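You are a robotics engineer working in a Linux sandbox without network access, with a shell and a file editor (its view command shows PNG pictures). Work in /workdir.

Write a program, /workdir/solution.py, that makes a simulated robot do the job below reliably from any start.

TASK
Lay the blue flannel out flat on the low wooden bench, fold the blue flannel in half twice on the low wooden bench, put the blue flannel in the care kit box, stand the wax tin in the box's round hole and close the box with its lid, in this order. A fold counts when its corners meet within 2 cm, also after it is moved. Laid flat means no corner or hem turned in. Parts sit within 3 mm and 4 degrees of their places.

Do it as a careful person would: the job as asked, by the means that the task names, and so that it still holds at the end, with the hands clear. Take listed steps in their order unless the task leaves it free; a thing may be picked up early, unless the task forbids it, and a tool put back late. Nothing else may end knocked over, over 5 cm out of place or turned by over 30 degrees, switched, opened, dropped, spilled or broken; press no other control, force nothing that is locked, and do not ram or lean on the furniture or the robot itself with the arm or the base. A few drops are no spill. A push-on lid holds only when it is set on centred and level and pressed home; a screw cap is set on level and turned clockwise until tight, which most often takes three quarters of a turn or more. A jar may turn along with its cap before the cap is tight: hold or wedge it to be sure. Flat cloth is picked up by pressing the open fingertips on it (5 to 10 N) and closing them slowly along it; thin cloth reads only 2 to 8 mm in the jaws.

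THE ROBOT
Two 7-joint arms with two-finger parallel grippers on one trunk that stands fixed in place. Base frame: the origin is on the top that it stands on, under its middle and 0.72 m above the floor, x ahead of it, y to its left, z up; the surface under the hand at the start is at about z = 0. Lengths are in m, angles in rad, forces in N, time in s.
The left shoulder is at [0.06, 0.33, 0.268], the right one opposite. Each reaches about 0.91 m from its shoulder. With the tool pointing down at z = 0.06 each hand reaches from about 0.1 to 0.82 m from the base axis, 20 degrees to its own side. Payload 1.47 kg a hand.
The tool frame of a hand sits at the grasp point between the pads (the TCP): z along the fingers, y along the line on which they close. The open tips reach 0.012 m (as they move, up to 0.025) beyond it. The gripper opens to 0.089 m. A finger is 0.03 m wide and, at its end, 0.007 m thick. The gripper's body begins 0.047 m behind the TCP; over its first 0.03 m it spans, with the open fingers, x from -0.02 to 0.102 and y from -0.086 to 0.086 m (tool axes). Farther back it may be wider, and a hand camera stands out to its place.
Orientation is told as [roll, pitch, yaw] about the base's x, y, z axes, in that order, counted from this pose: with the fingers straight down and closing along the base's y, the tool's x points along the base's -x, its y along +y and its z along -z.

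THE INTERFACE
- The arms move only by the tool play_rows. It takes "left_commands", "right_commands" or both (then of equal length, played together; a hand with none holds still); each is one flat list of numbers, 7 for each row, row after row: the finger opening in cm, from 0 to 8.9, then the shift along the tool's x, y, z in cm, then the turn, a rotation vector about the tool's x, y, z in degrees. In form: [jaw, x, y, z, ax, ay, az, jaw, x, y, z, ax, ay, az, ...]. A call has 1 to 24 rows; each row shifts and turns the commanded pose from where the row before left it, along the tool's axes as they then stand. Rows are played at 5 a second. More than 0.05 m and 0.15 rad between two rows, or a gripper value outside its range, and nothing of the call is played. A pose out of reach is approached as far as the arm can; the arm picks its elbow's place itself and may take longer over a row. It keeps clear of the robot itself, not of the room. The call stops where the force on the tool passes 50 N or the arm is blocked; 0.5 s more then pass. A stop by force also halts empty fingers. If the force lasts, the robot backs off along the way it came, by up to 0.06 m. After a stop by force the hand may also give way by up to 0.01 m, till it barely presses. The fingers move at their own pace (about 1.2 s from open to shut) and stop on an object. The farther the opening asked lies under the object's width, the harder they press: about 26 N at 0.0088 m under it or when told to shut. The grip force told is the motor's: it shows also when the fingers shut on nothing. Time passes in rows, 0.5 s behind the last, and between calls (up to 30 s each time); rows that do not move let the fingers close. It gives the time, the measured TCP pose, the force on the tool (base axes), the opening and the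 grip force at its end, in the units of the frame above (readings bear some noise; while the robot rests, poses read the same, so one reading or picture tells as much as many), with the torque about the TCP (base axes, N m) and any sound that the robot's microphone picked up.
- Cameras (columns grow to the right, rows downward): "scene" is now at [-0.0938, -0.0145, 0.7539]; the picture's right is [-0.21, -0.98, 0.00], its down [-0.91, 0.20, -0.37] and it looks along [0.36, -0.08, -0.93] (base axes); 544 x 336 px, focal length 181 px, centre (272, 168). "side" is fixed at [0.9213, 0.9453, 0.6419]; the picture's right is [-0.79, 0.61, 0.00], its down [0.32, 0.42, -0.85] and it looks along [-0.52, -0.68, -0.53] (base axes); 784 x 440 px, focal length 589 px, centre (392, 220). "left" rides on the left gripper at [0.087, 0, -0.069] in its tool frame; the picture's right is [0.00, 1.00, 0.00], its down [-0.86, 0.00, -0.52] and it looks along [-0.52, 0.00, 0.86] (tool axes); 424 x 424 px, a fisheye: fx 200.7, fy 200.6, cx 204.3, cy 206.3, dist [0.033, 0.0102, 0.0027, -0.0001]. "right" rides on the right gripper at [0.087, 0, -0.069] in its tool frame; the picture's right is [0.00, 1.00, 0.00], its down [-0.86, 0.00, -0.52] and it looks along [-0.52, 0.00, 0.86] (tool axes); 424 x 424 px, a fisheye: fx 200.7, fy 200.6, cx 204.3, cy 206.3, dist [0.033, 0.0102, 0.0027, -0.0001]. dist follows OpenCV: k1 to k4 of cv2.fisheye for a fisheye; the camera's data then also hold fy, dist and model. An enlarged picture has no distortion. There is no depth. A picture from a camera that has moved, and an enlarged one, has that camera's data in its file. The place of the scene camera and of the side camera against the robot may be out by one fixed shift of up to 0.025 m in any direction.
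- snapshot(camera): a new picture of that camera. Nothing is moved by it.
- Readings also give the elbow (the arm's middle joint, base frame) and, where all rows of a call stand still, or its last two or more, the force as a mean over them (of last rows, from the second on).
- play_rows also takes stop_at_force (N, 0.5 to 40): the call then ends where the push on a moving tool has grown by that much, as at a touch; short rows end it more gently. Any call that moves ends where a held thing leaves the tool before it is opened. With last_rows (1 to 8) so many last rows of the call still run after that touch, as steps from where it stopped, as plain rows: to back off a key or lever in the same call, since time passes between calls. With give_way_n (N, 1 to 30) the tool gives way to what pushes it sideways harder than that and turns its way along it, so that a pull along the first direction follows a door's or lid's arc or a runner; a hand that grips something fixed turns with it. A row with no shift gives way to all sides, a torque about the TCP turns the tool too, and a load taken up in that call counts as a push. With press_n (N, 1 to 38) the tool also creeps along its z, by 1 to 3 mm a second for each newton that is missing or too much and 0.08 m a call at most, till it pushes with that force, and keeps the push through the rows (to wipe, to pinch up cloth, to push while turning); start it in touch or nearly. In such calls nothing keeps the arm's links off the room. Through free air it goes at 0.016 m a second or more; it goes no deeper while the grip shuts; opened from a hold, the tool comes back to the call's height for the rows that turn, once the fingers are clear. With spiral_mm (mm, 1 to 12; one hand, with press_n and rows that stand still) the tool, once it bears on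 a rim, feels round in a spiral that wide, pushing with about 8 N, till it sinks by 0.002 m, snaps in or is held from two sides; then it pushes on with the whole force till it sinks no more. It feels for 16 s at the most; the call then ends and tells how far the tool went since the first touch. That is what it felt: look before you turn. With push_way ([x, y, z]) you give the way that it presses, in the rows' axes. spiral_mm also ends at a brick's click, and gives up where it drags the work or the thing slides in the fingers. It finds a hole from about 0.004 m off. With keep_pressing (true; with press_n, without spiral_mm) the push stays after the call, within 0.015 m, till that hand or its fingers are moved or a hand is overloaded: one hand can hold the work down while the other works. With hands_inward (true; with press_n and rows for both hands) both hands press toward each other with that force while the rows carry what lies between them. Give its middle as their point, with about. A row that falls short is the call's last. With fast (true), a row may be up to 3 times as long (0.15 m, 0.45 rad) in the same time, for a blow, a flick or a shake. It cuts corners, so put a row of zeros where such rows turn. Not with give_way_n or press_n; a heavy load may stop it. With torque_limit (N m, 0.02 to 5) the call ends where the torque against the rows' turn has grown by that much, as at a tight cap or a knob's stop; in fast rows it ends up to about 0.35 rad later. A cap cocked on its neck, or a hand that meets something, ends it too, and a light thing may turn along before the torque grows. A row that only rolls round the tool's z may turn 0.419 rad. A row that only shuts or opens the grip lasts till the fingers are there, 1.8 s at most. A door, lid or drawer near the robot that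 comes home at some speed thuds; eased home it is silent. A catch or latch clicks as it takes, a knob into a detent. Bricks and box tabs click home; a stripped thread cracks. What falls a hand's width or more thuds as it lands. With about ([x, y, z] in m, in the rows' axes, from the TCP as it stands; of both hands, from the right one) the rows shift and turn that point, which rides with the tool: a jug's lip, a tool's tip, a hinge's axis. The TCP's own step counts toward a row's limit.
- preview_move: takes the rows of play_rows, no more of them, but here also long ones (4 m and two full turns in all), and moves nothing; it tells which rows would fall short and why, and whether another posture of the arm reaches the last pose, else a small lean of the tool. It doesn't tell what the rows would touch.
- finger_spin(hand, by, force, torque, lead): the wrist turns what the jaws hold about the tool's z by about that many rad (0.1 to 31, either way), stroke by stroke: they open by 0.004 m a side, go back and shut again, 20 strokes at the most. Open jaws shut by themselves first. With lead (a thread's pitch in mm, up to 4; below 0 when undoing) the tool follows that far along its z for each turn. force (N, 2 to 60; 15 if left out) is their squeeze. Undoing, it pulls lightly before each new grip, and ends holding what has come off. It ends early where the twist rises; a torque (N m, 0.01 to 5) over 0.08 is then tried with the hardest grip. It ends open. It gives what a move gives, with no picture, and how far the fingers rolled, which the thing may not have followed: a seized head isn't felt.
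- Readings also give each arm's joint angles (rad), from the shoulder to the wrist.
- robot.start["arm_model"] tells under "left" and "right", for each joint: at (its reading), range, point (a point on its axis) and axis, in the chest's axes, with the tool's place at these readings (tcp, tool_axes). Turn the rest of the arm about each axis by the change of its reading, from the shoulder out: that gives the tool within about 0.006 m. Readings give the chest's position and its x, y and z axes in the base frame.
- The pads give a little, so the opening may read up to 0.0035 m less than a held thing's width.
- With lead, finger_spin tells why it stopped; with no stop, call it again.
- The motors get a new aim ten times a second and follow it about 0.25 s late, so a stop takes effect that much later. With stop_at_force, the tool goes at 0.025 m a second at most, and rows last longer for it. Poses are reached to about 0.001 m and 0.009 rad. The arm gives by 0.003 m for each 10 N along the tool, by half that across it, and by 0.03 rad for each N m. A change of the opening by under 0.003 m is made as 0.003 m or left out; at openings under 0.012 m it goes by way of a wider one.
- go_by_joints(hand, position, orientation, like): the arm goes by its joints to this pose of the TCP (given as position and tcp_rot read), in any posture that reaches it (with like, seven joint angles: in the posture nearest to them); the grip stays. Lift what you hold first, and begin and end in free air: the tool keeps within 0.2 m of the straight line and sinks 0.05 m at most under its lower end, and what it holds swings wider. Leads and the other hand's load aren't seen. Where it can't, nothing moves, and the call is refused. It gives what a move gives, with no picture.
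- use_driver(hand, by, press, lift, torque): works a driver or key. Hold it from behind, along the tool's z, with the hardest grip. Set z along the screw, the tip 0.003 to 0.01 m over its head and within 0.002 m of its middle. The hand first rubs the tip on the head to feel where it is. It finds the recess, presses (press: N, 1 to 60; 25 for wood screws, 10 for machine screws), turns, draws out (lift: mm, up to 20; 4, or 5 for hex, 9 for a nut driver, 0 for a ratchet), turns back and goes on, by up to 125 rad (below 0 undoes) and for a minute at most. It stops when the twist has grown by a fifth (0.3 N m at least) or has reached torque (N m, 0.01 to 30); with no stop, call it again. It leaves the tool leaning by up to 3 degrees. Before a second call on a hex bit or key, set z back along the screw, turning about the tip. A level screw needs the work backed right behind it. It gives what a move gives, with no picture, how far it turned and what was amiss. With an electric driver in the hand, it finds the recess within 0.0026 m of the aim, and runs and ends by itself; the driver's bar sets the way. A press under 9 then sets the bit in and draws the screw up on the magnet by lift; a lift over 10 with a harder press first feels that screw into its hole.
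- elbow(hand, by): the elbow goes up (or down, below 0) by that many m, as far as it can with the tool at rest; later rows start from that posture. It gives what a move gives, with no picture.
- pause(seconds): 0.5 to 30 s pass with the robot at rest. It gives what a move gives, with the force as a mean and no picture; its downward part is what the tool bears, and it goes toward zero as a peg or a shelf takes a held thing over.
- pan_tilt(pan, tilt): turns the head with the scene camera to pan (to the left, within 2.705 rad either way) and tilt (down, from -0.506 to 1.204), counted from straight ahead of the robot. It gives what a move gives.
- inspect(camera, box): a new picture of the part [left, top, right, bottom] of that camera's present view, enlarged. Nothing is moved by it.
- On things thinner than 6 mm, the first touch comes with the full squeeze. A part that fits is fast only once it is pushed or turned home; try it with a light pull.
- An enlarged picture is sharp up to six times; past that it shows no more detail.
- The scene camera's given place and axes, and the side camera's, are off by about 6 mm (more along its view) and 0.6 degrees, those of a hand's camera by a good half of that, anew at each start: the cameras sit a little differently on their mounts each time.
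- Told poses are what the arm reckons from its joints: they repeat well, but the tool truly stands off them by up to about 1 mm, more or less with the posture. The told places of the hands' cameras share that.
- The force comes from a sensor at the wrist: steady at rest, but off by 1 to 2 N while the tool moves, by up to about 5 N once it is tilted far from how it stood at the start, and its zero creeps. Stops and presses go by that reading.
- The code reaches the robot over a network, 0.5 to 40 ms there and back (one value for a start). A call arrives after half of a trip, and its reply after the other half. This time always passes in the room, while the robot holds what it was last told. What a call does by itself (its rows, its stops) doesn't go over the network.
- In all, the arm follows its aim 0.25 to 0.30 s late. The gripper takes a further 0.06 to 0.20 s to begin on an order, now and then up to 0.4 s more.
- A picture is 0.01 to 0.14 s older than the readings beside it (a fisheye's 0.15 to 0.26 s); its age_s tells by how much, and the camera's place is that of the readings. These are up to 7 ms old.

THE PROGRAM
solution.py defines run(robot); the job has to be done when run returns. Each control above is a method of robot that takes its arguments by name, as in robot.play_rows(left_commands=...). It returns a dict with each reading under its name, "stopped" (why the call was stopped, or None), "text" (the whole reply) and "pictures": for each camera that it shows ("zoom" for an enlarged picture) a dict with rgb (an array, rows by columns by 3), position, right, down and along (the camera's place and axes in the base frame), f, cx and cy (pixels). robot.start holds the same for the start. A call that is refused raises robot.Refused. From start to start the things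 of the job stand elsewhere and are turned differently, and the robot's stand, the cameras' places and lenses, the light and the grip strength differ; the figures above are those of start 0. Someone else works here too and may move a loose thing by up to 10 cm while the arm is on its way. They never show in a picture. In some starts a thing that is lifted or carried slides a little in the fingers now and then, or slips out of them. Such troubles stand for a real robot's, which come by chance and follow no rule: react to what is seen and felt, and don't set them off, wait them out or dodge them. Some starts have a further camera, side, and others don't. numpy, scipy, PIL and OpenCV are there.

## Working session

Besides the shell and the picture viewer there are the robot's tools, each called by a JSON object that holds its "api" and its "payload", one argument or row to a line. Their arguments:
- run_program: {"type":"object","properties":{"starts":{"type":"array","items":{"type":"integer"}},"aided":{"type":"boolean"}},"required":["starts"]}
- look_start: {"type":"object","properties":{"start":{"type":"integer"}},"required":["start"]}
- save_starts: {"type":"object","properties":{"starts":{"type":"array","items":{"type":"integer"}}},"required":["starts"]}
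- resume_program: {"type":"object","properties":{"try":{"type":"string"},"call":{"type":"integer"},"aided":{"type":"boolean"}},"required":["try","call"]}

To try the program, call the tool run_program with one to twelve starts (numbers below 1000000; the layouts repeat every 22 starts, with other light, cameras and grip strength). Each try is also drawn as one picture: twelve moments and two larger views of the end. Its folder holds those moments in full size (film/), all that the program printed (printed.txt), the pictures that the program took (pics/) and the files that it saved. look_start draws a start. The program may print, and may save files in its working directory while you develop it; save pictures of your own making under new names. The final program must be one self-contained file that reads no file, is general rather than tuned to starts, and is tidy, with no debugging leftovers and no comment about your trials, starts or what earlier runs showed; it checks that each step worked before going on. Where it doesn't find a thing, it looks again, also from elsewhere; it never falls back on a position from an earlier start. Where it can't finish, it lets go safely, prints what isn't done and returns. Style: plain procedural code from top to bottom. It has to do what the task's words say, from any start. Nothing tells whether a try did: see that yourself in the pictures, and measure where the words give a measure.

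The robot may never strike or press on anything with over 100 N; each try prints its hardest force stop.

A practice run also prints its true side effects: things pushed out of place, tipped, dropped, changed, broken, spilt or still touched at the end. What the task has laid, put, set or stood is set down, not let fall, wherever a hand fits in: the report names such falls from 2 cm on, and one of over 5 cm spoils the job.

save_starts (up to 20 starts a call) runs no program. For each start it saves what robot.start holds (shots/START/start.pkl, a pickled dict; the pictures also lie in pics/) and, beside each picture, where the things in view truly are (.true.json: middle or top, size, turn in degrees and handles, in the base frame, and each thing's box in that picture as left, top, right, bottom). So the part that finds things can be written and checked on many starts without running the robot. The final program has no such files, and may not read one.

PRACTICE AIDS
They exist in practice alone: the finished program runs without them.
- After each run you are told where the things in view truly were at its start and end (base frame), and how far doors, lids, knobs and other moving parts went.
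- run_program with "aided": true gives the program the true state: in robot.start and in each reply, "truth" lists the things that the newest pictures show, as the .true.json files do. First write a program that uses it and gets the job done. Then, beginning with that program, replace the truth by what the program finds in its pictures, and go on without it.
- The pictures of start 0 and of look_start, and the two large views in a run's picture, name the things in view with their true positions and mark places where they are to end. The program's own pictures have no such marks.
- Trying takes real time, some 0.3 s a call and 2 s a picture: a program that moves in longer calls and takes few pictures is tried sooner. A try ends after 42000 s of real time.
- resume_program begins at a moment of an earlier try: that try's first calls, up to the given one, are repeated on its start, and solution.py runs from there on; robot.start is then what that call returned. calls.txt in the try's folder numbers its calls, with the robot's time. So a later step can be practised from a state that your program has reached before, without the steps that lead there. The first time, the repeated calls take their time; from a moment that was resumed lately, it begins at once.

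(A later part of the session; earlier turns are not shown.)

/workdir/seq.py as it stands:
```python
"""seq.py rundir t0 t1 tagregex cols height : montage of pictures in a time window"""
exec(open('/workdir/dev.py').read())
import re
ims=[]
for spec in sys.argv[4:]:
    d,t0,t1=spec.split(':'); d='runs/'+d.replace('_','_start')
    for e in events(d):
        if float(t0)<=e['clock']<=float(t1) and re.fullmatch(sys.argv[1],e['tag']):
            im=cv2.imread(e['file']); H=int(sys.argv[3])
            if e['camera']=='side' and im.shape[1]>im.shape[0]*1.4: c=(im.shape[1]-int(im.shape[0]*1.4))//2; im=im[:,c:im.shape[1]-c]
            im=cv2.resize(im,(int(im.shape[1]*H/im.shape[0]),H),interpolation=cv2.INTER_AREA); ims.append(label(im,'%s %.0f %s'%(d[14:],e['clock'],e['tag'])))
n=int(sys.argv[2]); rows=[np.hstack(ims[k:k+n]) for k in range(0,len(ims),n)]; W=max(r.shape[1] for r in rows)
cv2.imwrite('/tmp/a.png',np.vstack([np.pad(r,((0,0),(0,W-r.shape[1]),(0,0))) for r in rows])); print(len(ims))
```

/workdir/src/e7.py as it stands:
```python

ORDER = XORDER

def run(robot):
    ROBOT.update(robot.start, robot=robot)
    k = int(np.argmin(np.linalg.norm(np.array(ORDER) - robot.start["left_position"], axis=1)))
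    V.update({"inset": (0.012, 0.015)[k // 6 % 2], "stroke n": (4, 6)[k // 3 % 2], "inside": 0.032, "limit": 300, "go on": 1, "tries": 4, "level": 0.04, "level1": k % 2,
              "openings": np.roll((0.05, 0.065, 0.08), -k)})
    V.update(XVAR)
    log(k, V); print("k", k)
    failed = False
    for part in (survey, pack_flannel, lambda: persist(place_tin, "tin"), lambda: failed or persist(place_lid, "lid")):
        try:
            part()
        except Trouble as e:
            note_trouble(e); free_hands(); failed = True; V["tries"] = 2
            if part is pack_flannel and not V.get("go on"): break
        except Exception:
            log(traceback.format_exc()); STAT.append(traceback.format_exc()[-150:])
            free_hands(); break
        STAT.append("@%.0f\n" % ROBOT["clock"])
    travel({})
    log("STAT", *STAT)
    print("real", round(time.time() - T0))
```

View /tmp/a.png

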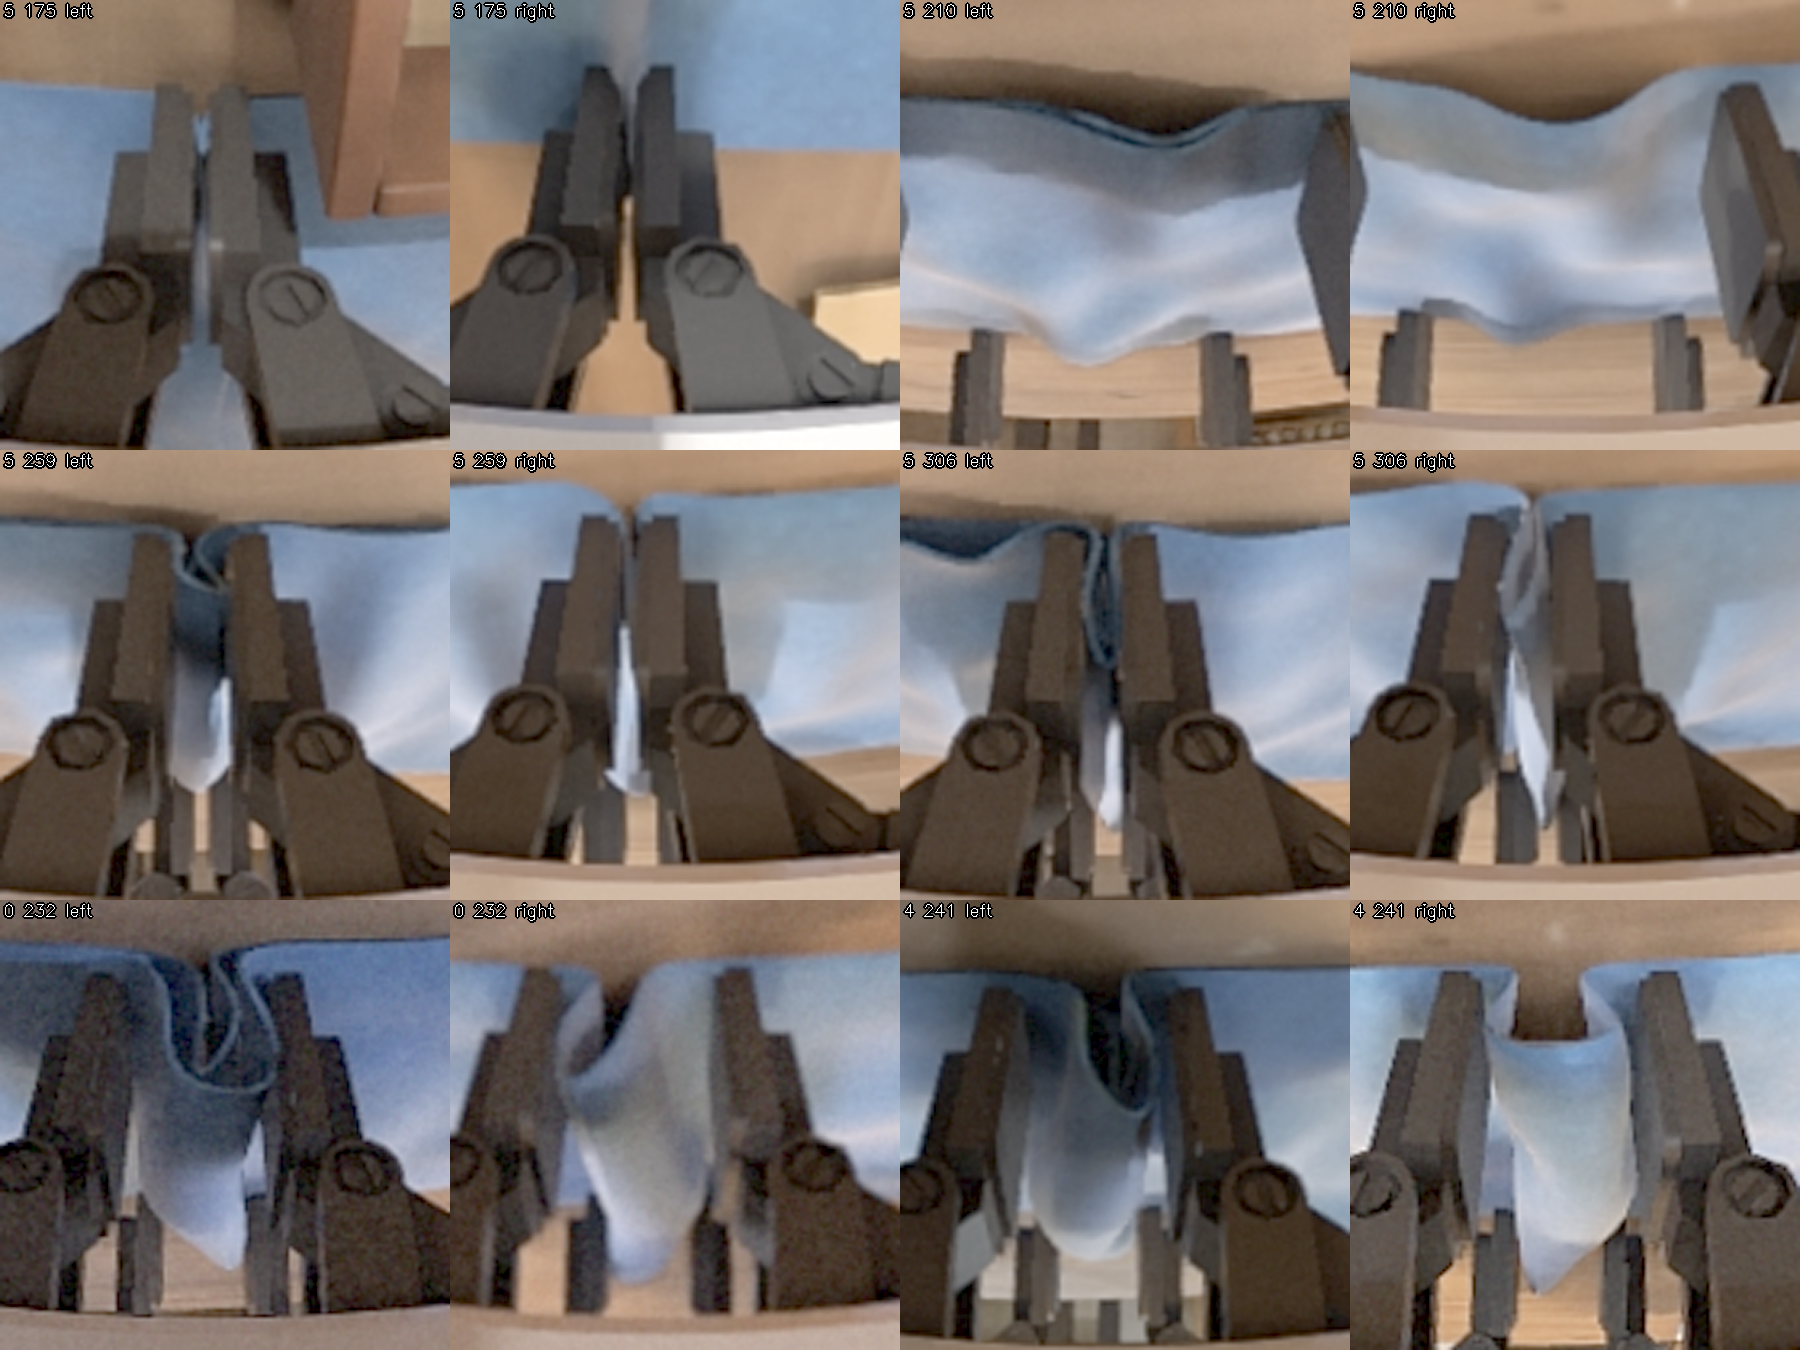

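```bash
cd /workdir && awk '$1>96 && $1<135' runs/032_start9/moves.txt | cut -c1-260 | head -24; grep -n "fell short\|stopped\|refused" runs/032_start9/log.txt | head -8 | cut -c1-420; echo; awk '$1>128 && $1<165' runs/032_start11/moves.txt | cut -c1-260 | head -16;  grep -n "fell short\|stopped\|refused" runs/032_start11/log.txt | head -8 | cut -c1-420
```

```text
97.8 go_by_joints l [ 0.511  0.199  0.08  -4.688] [ 0.23  0.18  0.05  2.21 -0.01  0.76 -1.25] 0.0887 0.0 r [ 0.333 -0.516  0.2   -2.356] [-0.57 -0.48 -0.03  2.5  -0.02  1.12 -1.37] 0.0397 0.1
101.5 go_by_joints l [ 0.511  0.199  0.08  -4.688] [ 0.23  0.18  0.05  2.21 -0.01  0.76 -1.26] 0.0887 0.1 r [ 0.162  0.191  0.08  -1.546] [ 1.33  0.35  0.05  1.96 -0.02  0.83 -0.2 ] 0.0397 0.0
103.8 play_rows l [ 0.512  0.2    0.051 -4.688] [ 0.23  0.23  0.05  2.23 -0.02  0.67 -1.25] 0.0 20.1 r [ 0.162  0.191  0.05  -1.546] [ 1.33  0.4   0.05  1.98 -0.03  0.76 -0.19] 0.0 22.8
106.1 play_rows l [ 0.511  0.199  0.007 -4.688] [ 0.23  0.34  0.05  2.24 -0.03  0.56 -1.24] 0.0 20.7 r [ 0.161  0.192  0.007 -1.555] [ 1.33  0.49  0.05  1.99 -0.04  0.66 -0.18] 0.0 22.6
110.2 play_rows l [ 0.552  0.2    0.002 -4.697] [ 0.21  0.44  0.05  2.09 -0.04  0.61 -1.27] 0.0 19.9 r [ 0.134  0.193  0.001 -1.55 ] [ 1.38  0.49  0.06  2.02 -0.06  0.63 -0.12] 0.0 22.2
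111.4 play_rows l [ 0.551  0.2    0.036 -4.699] [ 0.54  0.38 -0.29  2.08  0.17  0.7  -1.42] 0.0 19.9 r [ 0.13   0.19   0.03  -1.552] [ 1.37  0.42  0.07  2.02 -0.05  0.7  -0.12] 0.0 22.9
112.0 play_rows l [ 0.552  0.2    0.037 -4.697] [ 0.54  0.38 -0.29  2.08  0.17  0.7  -1.42] 0.0 19.5 r [ 0.13   0.19   0.03  -1.553] [ 1.36  0.42  0.08  2.02 -0.04  0.7  -0.12] 0.0139 0.0
115.8 play_rows l [ 0.552  0.201  0.12  -4.697] [ 0.55  0.23 -0.31  2.01  0.09  0.91 -1.36] 0.04 0.1 r [ 0.13   0.19   0.03  -1.552] [ 1.36  0.42  0.07  2.02 -0.04  0.7  -0.12] 0.04 0.1
119.8 play_rows l [ 0.629  0.227  0.275 -2.969] [ 0.6   0.4  -0.55  1.37  0.21  1.43  0.22] 0.04 0.1 r [ 0.13   0.19   0.03  -1.552] [ 1.36  0.42  0.07  2.02 -0.04  0.7  -0.12] 0.04 0.2
120.6 play_rows l [ 0.63   0.227  0.275 -2.97 ] [ 0.6   0.4  -0.55  1.37  0.21  1.43  0.22] 0.04 0.0 r [ 0.13   0.19   0.03  -1.552] [ 1.36  0.42  0.07  2.02 -0.04  0.7  -0.12] 0.04 0.0
121.4 play_rows l [ 0.63   0.227  0.275 -2.97 ] [ 0.6   0.4  -0.55  1.37  0.21  1.43  0.22] 0.04 0.0 r [ 0.13   0.19   0.03  -1.552] [ 1.36  0.42  0.07  2.02 -0.04  0.7  -0.12] 0.04 0.1
122.1 play_rows l [ 0.63   0.227  0.275 -2.97 ] [ 0.6   0.4  -0.55  1.37  0.21  1.43  0.22] 0.04 0.1 r [ 0.13   0.19   0.03  -1.552] [ 1.36  0.42  0.07  2.02 -0.04  0.7  -0.12] 0.04 0.1
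122.9 play_rows l [ 0.63   0.227  0.275 -2.97 ] [ 0.6   0.4  -0.55  1.37  0.21  1.43  0.22] 0.04 0.1 r [ 0.13   0.19   0.03  -1.552] [ 1.36  0.42  0.07  2.02 -0.04  0.7  -0.12] 0.04 0.1
123.7 play_rows l [ 0.63   0.227  0.275 -2.97 ] [ 0.6   0.4  -0.55  1.37  0.21  1.43  0.22] 0.04 0.2 r [ 0.13   0.19   0.03  -1.552] [ 1.36  0.42  0.07  2.02 -0.04  0.7  -0.12] 0.04 0.1
124.5 play_rows l [ 0.63   0.227  0.275 -2.97 ] [ 0.6   0.4  -0.55  1.37  0.21  1.43  0.22] 0.04 0.2 r [ 0.13   0.19   0.03  -1.552] [ 1.36  0.42  0.07  2.02 -0.04  0.7  -0.12] 0.04 0.1
125.2 play_rows l [ 0.63   0.227  0.275 -2.97 ] [ 0.6   0.4  -0.55  1.37  0.21  1.43  0.22] 0.04 0.1 r [ 0.13   0.19   0.03  -1.552] [ 1.36  0.42  0.07  2.02 -0.04  0.7  -0.12] 0.04 0.0
126.0 play_rows l [ 0.63   0.227  0.275 -2.97 ] [ 0.6   0.4  -0.55  1.37  0.21  1.43  0.22] 0.04 0.0 r [ 0.13   0.19   0.03  -1.552] [ 1.36  0.42  0.07  2.02 -0.04  0.7  -0.12] 0.04 0.1
126.7 play_rows l [ 0.63   0.227  0.275 -2.97 ] [ 0.6   0.4  -0.55  1.37  0.21  1.43  0.22] 0.04 0.1 r [ 0.13   0.19   0.03  -1.552] [ 1.36  0.42  0.07  2.02 -0.04  0.7  -0.12] 0.04 0.1
127.5 play_rows l [ 0.63   0.227  0.275 -2.97 ] [ 0.6   0.4  -0.55  1.37  0.21  1.43  0.22] 0.04 0.1 r [ 0.13   0.19   0.03  -1.552] [ 1.36  0.42  0.07  2.02 -0.04  0.7  -0.12] 0.04 0.0
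128.3 play_rows l [ 0.63   0.227  0.275 -2.97 ] [ 0.6   0.4  -0.55  1.37  0.21  1.43  0.22] 0.04 0.1 r [ 0.13   0.19   0.03  -1.552] [ 1.36  0.42  0.07  2.02 -0.04  0.7  -0.12] 0.04 0.0
129.0 play_rows l [ 0.63   0.227  0.275 -2.97 ] [ 0.6   0.4  -0.55  1.37  0.21  1.43  0.22] 0.04 0.1 r [ 0.13   0.19   0.03  -1.552] [ 1.36  0.42  0.07  2.02 -0.04  0.7  -0.12] 0.04 0.0
129.8 play_rows l [ 0.63   0.227  0.275 -2.97 ] [ 0.6   0.4  -0.55  1.37  0.21  1.43  0.22] 0.04 0.0 r [ 0.13   0.19   0.03  -1.552] [ 1.36  0.42  0.07  2.02 -0.04  0.7  -0.12] 0.04 0.2
130.6 play_rows l [ 0.63   0.227  0.275 -2.97 ] [ 0.6   0.4  -0.55  1.37  0.21  1.43  0.22] 0.04 0.1 r [ 0.13   0.19   0.03  -1.552] [ 1.36  0.42  0.07  2.02 -0.04  0.7  -0.12] 0.04 0.1
131.3 play_rows l [ 0.63   0.227  0.275 -2.97 ] [ 0.6   0.4  -0.55  1.37  0.21  1.43  0.22] 0.04 0.0 r [ 0.13   0.19   0.03  -1.552] [ 1.36  0.42  0.07  2.02 -0.04  0.7  -0.12] 0.04 0.1
21:[ 111.4   733] fell short left [ 0.5515  0.1997  0.1    -4.6972 -0.      0.003   0.04  ] clock: 111.4
52:    raise Trouble(stopped)
53:<run_path>.Trouble: the left hand fell short
55:[ 112.0   735] stopped stopped in row 1 (left hand): the arm was blocked (arm near the other arm); the commanded pose is now the measured one
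56:[ 115.8   744] refused left [ 0.6553  0.2383  0.326  -2.4    -0.      0.      0.089 ] refused: it found no way there; nothing moved
57:[ 119.8   754] fell short left [ 0.6553  0.2383  0.326  -2.4    -0.      0.      0.04  ] clock: 119.8
96:    raise Trouble("the %s hand was stopped on its way: %s" % (hand, stopped))
97:<run_path>.Trouble: the left hand was stopped on its way: the left hand fell short

130.6 go_by_joints l [ 0.507  0.17   0.08  -1.592] [ 0.38  0.19 -0.04  2.19  0.01  0.76  1.89] 0.0887 0.1 r [ 0.167  0.179  0.08  -1.595] [ 1.32  0.32  0.04  2.   -0.02  0.82 -0.17] 0.04 0.1
132.1 play_rows l [ 0.507  0.17   0.05  -1.601] [ 0.38  0.25 -0.03  2.21  0.01  0.68  1.87] 0.0 20.8 r [ 0.167  0.178  0.049 -1.595] [ 1.32  0.37  0.05  2.04 -0.02  0.73 -0.17] 0.0 20.7
134.4 play_rows l [ 0.507  0.17   0.007 -1.592] [ 0.38  0.35 -0.03  2.22  0.02  0.57  1.88] 0.0 22.3 r [ 0.167  0.178  0.008 -1.595] [ 1.32  0.46  0.04  2.04 -0.04  0.65 -0.15] 0.0 20.8
138.6 play_rows l [ 0.561  0.168  0.001 -1.592] [ 0.35  0.49 -0.04  2.02  0.03  0.63  1.84] 0.0 22.4 r [ 0.117  0.18  -0.    -1.595] [ 1.39  0.46  0.07  2.07 -0.06  0.61 -0.04] 0.0 20.5
139.9 play_rows l [ 0.561  0.168  0.001 -1.592] [ 0.74  0.54 -0.44  2.01  0.37  0.67  1.61] 0.0 22.2 r [ 0.117  0.18  -0.    -1.595] [ 1.39  0.46  0.07  2.07 -0.06  0.61 -0.05] 0.0 20.8
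141.0 play_rows l [ 0.561  0.169  0.001 -1.59 ] [ 0.74  0.54 -0.44  2.01  0.37  0.67  1.61] 0.0 22.6 r [ 0.117  0.18   0.012 -1.595] [ 1.39  0.43  0.08  2.07 -0.05  0.64 -0.05] 0.04 0.1
146.4 play_rows l [ 0.561  0.169  0.12  -1.59 ] [ 0.8   0.32 -0.54  1.94  0.19  0.94  1.73] 0.04 0.1 r [ 0.117  0.18   0.012 -1.595] [ 1.39  0.43  0.08  2.07 -0.05  0.64 -0.05] 0.04 0.1
149.0 play_rows l [ 0.641  0.225  0.291 -2.267] [ 0.5   0.45 -0.47  1.23  0.2   1.51  0.94] 0.04 0.0 r [ 0.117  0.18   0.012 -1.595] [ 1.39  0.43  0.08  2.07 -0.05  0.64 -0.05] 0.04 0.1
149.8 play_rows l [ 0.641  0.225  0.291 -2.267] [ 0.5   0.45 -0.47  1.23  0.2   1.51  0.94] 0.04 0.1 r [ 0.117  0.18   0.012 -1.595] [ 1.39  0.43  0.08  2.07 -0.05  0.64 -0.05] 0.04 0.2
150.6 play_rows l [ 0.641  0.225  0.292 -2.267] [ 0.5   0.45 -0.47  1.23  0.2   1.51  0.94] 0.04 0.0 r [ 0.117  0.18   0.012 -1.595] [ 1.39  0.43  0.08  2.07 -0.05  0.64 -0.05] 0.04 0.0
151.4 play_rows l [ 0.641  0.225  0.292 -2.267] [ 0.5   0.45 -0.47  1.23  0.2   1.51  0.94] 0.04 0.1 r [ 0.117  0.18   0.012 -1.595] [ 1.39  0.43  0.08  2.07 -0.05  0.64 -0.05] 0.04 0.0
152.3 play_rows l [ 0.641  0.225  0.292 -2.267] [ 0.5   0.45 -0.47  1.23  0.2   1.51  0.94] 0.04 0.0 r [ 0.117  0.18   0.012 -1.595] [ 1.39  0.43  0.08  2.07 -0.05  0.64 -0.05] 0.04 0.1
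153.0 play_rows l [ 0.641  0.225  0.292 -2.267] [ 0.5   0.45 -0.47  1.23  0.2   1.51  0.94] 0.04 0.1 r [ 0.117  0.18   0.012 -1.595] [ 1.39  0.43  0.08  2.07 -0.05  0.64 -0.05] 0.04 0.1
153.9 play_rows l [ 0.641  0.225  0.292 -2.267] [ 0.5   0.45 -0.47  1.23  0.2   1.51  0.94] 0.04 0.0 r [ 0.117  0.18   0.012 -1.595] [ 1.39  0.43  0.08  2.07 -0.05  0.64 -0.05] 0.04 0.0
154.7 play_rows l [ 0.641  0.225  0.292 -2.267] [ 0.5   0.45 -0.47  1.23  0.2   1.51  0.94] 0.04 0.1 r [ 0.117  0.18   0.012 -1.595] [ 1.39  0.43  0.08  2.07 -0.05  0.64 -0.05] 0.04 0.1
155.5 play_rows l [ 0.641  0.225  0.292 -2.267] [ 0.5   0.45 -0.47  1.23  0.2   1.51  0.94] 0.04 0.1 r [ 0.117  0.18   0.012 -1.595] [ 1.39  0.43  0.08  2.07 -0.05  0.64 -0.05] 0.04 0.0
27:[ 139.9   779] stopped stopped in row 1 (right hand): the arm was blocked (hand on something outside); the commanded pose is now the measured one
36:    raise Trouble(stopped)
37:<run_path>.Trouble: stopped in row 1 (right hand): the arm was blocked (hand on something outside); the commanded pose is now the measured one
39:[ 141.0   789] fell short right [ 0.1168  0.1795  0.12   -1.595   0.      0.      0.04  ] clock: 141.0
62:[ 146.4   814] refused left [ 0.6553  0.2383  0.326  -2.4    -0.      0.      0.089 ] refused: it found no way there; nothing moved
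63:[ 149.0   820] fell short left [ 0.6553  0.2383  0.326  -2.4    -0.      0.      0.04  ] clock: 149.0
102:    raise Trouble("the %s hand was stopped on its way: %s" % (hand, stopped))
103:<run_path>.Trouble: the left hand was stopped on its way: the left hand fell short
```

```bash
cd /workdir && for s in 029_start0 029_start4 029_start6 028_start6 028_start7 028_start0; do echo == $s; grep -h "fold top true\|fold landed true\|fold pinched true\|f2.* true" runs/$s/log.txt | tail -3 | cut -c1-200; grep -h "seen" runs/$s/log.txt | tail -1 | cut -c1-200; done; grep -n "def reach_room" -A5 src_029/motion.py; grep -n "def gather" -A22 src_029/clothact.py; grep -n "hemward" src_028/e7.py src_029/e7.py | cut -c1-300; grep -n "def smooth\|def stretch_hem" -A24 src_029/clothact.py
```

```text
== 029_start0
[ 242.1  1859] fold pinched true [[0.233, 0.072, 0.001], [0.448, 0.183, 0.001], [0.451, 0.188, 0.002], [0.244, 0.076, 0.01]] 0.035 0.43
[ 245.5  1890] fold top true [[0.258, -0.002, 0.001], [0.323, 0.0, 0.001], [0.279, 0.063, 0.017], [0.251, 0.059, 0.036]] 0.167 0.11
[ 249.0  1926] fold landed true [[0.302, -0.014, 0.008], [0.341, -0.01, 0.001], [0.34, 0.065, 0.003], [0.353, 0.063, 0.007]] 0.032 0.3
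[ 214.4  1651] seen 1 true [[0.206, 0.062, 0.001], [0.474, 0.192, 0.001], [0.477, 0.198, 0.001], [0.218, 0.067, 0.011]] 0.51 0.011
== 029_start4
[ 250.2  2002] fold pinched true [[0.272, 0.085, 0.001], [0.466, 0.229, 0.001], [0.466, 0.239, 0.003], [0.275, 0.088, 0.003]] 0.041 0.41
[ 253.9  2049] fold top true [[0.301, 0.09, 0.015], [0.298, 0.101, 0.016], [0.304, 0.113, 0.019], [0.294, 0.095, 0.028]] 0.173 0.06
[ 257.3  2087] fold landed true [[0.375, 0.085, 0.004], [0.375, 0.097, 0.003], [0.382, 0.108, 0.001], [0.384, 0.088, 0.008]] 0.033 0.27
[ 224.0  1820] seen 1 true [[0.242, 0.079, 0.001], [0.488, 0.238, 0.001], [0.487, 0.253, 0.002], [0.244, 0.082, 0.002]] 0.52 0.014
== 029_start6
[ 208.9  1867] fold pinched true [[0.264, 0.107, 0.001], [0.457, 0.252, 0.001], [0.456, 0.257, 0.001], [0.267, 0.11, 0.005]] 0.039 0.42
[ 213.2  1928] fold top true [[0.309, 0.093, 0.001], [0.332, 0.087, 0.001], [0.307, 0.14, 0.026], [0.299, 0.144, 0.03]] 0.174 0.09
[ 216.6  1977] fold landed true [[0.331, 0.089, 0.001], [0.337, 0.078, 0.001], [0.385, 0.135, 0.001], [0.39, 0.141, 0.005]] 0.032 0.28
[ 225.7  2021] seen None true [[0.331, 0.089, 0.001], [0.337, 0.078, 0.001], [0.385, 0.135, 0.001], [0.389, 0.14, 0.005]] 0.3 0.03
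== 028_start6
[ 355.3  2483] fold pinched true [[0.288, 0.11, 0.003], [0.512, 0.187, 0.001], [0.509, 0.194, 0.005], [0.298, 0.124, 0.004]] 0.039 0.41
[ 359.1  2542] fold top true [[0.219, 0.075, 0.022], [0.237, 0.082, 0.022], [0.239, 0.094, 0.028], [0.214, 0.084, 0.038]] 0.177 0.07
[ 362.6  2602] fold landed true [[0.336, 0.124, 0.005], [0.339, 0.122, 0.003], [0.346, 0.135, 0.001], [0.347, 0.136, 0.008]] 0.036 0.24
 335s s1 a0.51 [ 9 10] o0.51 z14: tip0.44 l4.5/r4.5 l4.5/r4.5 !! the flannel is nowhere to be seen !! the flannel would not lie as it should @428
== 028_start7
[ 295.4  2031] fold pinched true [[0.269, 0.079, 0.001], [0.507, 0.123, 0.001], [0.508, 0.133, 0.001], [0.287, 0.079, 0.015]] 0.036 0.42
[ 299.4  2092] fold top true [[0.209, 0.026, 0.001], [0.21, 0.022, 0.003], [0.202, 0.056, 0.022], [0.195, 0.054, 0.05]] 0.171 0.08
[ 303.1  2143] fold landed true [[0.303, 0.045, 0.002], [0.308, 0.043, 0.001], [0.322, 0.086, 0.004], [0.34, 0.088, 0.017]] 0.032 0.27
[ 341.5  2459] seen None true [[0.338, 0.306, 0.001], [0.413, 0.143, 0.001], [0.422, 0.124, 0.002], [0.405, 0.288, 0.001]] 0.3 0.039
== 028_start0
[ 192.7  1608] fold pinched true [[0.487, -0.026, 0.01], [0.386, 0.188, 0.004], [0.384, 0.196, 0.003], [0.461, -0.033, 0.001]] 0.037 0.42
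[ 196.5  1665] fold top true [[0.399, 0.221, 0.043], [0.357, 0.26, 0.019], [0.378, 0.218, 0.001], [0.376, 0.234, 0.037]] 0.173 0.09
[ 202.0  1747] fold landed true [[0.44, 0.108, 0.001], [0.402, 0.133, 0.012], [0.399, 0.15, 0.014], [0.412, 0.117, 0.009]] 0.032 0.28
[ 389.0  3675] seen None true [[0.386, -0.109, 0.001], [0.638, 0.008, 0.017], [0.647, 0.016, 0.007], [0.387, -0.054, 0.017]] 0.39 0.029
132:def reach_room(hand, xy):
133-    """How far inside its upright working range a hand is at this place."""
134-    out = np.linalg.norm(xy - SHOULDER[hand], axis=-1)
135-    return np.minimum(np.minimum(0.71 - out, out - 0.25), np.minimum(np.linalg.norm(xy - SHOULDER[other(hand)], axis=-1), np.linalg.norm(xy, axis=-1)) - 0.16)
136-
137-
41:def gather(grips, hem_hand):
42-    """Pushes both layers up into a ridge between the fingertips, the crease's end first, and then takes that ridge by its top."""
43-    come_down({hand: with_opening(grip, grip[6]) for hand, grip in grips.items()})
44-    tracks = {}
45-    for hand, grip in levelled(grips).items():
46-        jaws = list(np.linspace(grip[6], 0.028, 7))
47-        jaws = jaws[:1] * 3 + jaws + jaws[-1:] if hand == hem_hand else jaws[:1] + jaws + jaws[-1:] * 3
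48-        tracks[hand] = [with_opening(grip, jaw) for jaw in jaws]
49-    play(tracks, press_n=7)
50-    note_gather(grips)
51-    if V["clamp"]:
52-        play({hand: [changed(track[-1], jaw=jaw) for jaw in (0.02, 0.012, 0, 0, 0)] for hand, track in tracks.items()}, press_n=V["clamp"])
53-    else:
54-        for jaw in (0.028, 0.028, 0):
55-            move({hand: changed(grip, z=0.016, jaw=jaw) for hand, grip in grips.items()}, rest=2 * (jaw == 0))
56-    note_bite(tracks)
57-    for hand, grip in grips.items():
58-        if width(hand) > 0.006:
59-            for jaw in (0.02, 0.02, 0):
60-                move({hand: changed(grip, z=0.019, jaw=jaw)}, rest=2 * (jaw == 0))
61-            note_bite([hand])
62-
63-
src_028/e7.py:8:    V.update({"inset": (0.012, 0.016)[k // 2 % 2], "hemward": (0, 1)[k // 4 % 2], "stroke n": (4, 2.5)[k // 3 % 2], "side": (1, -1)[k // 6 % 2], "inside": (0.03, 0.034)[k // 2 % 2], "limit": 400, "tries": 5})
294:def stretch_hem(view, done):
295-    """Strokes the two corners of a hem outward under the shut fingertips: of the shortest hem, or after a first stroke of
296-    the opposite one. done holds the ways that the stroked hems faced."""
297-    corners = corners_of(view)
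298-    lengths, outward = side_lengths(corners), [-left_of(unit(corners[(k + 1) % 4] - corners[k])) for k in range(4)]
299-    for k in np.argsort(outward @ done[0] if len(done) == 1 else lengths):
300-        ends = max(corners[[[k, (k + 1) % 4], [(k + 1) % 4, k]]], key=lambda ends: pair_room(*ends))
301-        paths = {}
302-        for hand, (end, far) in zip(HANDS, (ends, ends[::-1])):
303-            along = unit(end - far)
304-            start, stroke = end - 0.028 * along - V["inside hem"] * outward[k], (0.042 + 0.6 * (SIDE - lengths[k])) * along + V["hem pull"] * outward[k]
305-            stops = [leaned(hand, pose(start + share * stroke, 0.007, angle_of(outward[k]), 0)) for share in np.linspace(0, 1, 21)]
306-            free = np.cumprod([finger_room(p) > 0.002 and reach_room(hand, p[:2]) > -0.06 for p in stops]).sum()
307-            paths[hand] = [stops[0], stops[free - 1]] if free else None
308-        paths = all(paths.values()) and best_turns(paths)
309-        if paths:
310-            STAT.append("hem%.0f" % (1000 * lengths[k]))
311-            done.append(outward[k])
312-            travel({hand: leaned(hand, changed(path[0], z=0.08)) for hand, path in paths.items()})
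313-            come_down({hand: path[0] for hand, path in paths.items()})
314-            play({hand: [path[0]] * 3 + list(np.linspace(path[0], path[1], 8)) for hand, path in paths.items()}, press_n=V["stroke n"])
315-            must(move({hand: [changed(measured(hand), z=0.04), leaned(hand, changed(measured(hand), z=0.1, jaw=0.04))] for hand in HANDS}))
316-            return
317-    raise Trouble("no hem can be stroked")
318-
```

```bash
cd /workdir && python3 seq.py "taut|zoom" 5 250 032_3:0:400 032_6:100:280 032_10:60:300
```

```text
20
```

View /tmp/a.png

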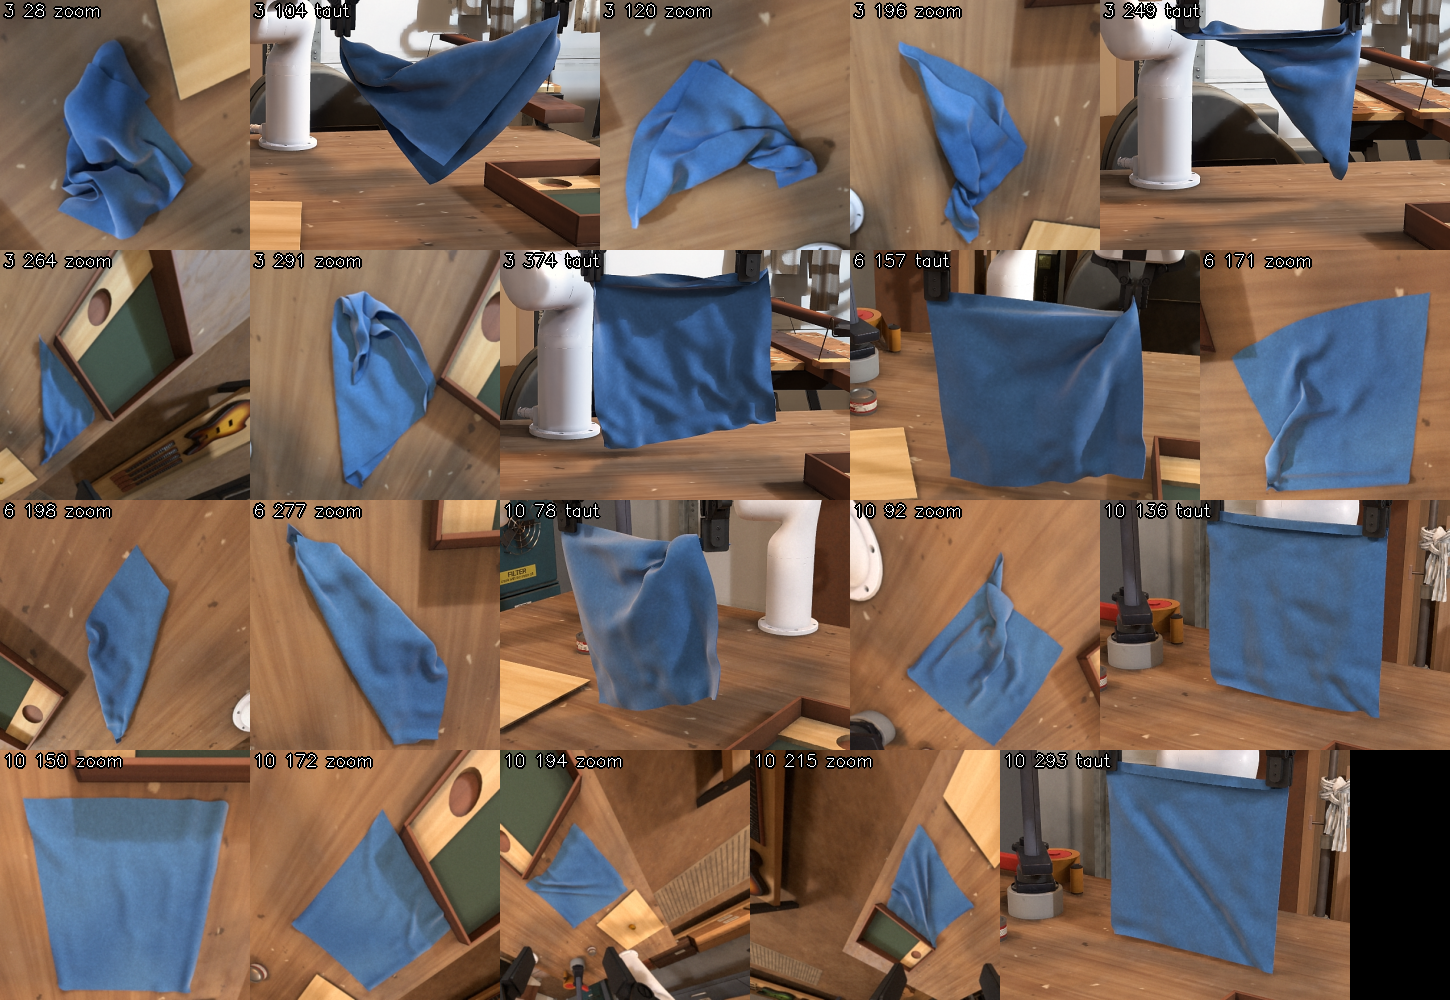

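```bash
cd /workdir && grep -n "corners\|second\|pair\|seen" runs/032_start3/log.txt | head -12 | cut -c1-520; python3 seq.py "close" 4 340 032_3:0:100
```

```text
12:[  28.5    94] seen None true [[0.364, 0.0, 0.001], [0.463, 0.044, 0.002], [0.459, 0.157, 0.008], [0.289, 0.061, 0.003]] 0.29 0.058
13:[  41.4   137] corners [('3', array([0.2893, 0.0606]), np.float64(1.9)), ('2', array([0.4609, 0.1577]), np.float64(2.5)), ('1', array([0.4618, 0.0478]), np.float64(4.7)), ('x', array([0.4544, 0.1231]), np.float64(4.9)), ('x', array([ 0.4106, -0.0412]), np.float64(5.5)), ('0', array([ 0.3679, -0.0033]), np.float64(5.8)), ('x', array([0.2927, 0.0842]), np.float64(7.1))]
20:[  72.9   414] corners [('3', array([0.2916, 0.0765]), np.float64(-0.1)), ('0', array([0.3708, 0.0036]), np.float64(2.1)), ('x', array([ 0.4186, -0.0421]), np.float64(3.5))]
22:[  72.9   414] second 0.4244049463481495 {'point': array([0.2916, 0.0765]), 'hems': array([[ 0.798 , -0.6027],
25:[  72.9   414] second 2.518296169793034 {'point': array([0.2916, 0.0765]), 'hems': array([[ 0.798 , -0.6027],
28:[  72.9   415] second 3.206972689907634 {'point': array([0.3708, 0.0036]), 'hems': array([[ 0.7665, -0.6422],
31:[  72.9   415] second 5.844535217802411 {'point': array([ 0.4186, -0.0421]), 'hems': array([[ 0.8088,  0.5881],
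34:[  72.9   416] second 6.026484159306547 {'point': array([ 0.4186, -0.0421]), 'hems': array([[ 0.8088,  0.5881],
40:[ 119.6   903] seen None true [[0.214, 0.223, 0.001], [0.396, 0.126, 0.007], [0.392, 0.387, 0.009], [0.393, 0.132, 0.001]] 0.37 0.037
41:[ 132.6   947] corners [('0', array([0.2139, 0.2254]), np.float64(0.7)), ('x', array([0.3855, 0.1177]), np.float64(1.9)), ('x', array([0.4092, 0.132 ]), np.float64(3.0)), ('x', array([0.1793, 0.1765]), np.float64(3.3)), ('2', array([0.3898, 0.3885]), np.float64(7.9))]
44:[ 132.6   947] pair 2.803385701517179 right {'left': {'point': array([0.2325, 0.1847]), 'hems': array([[ 0.7763, -0.6303],
49:[ 132.6   947] pair 2.803385701517179 left {'left': {'point': array([0.3855, 0.1177]), 'hems': array([[ 0.88  ,  0.4749],
8
```

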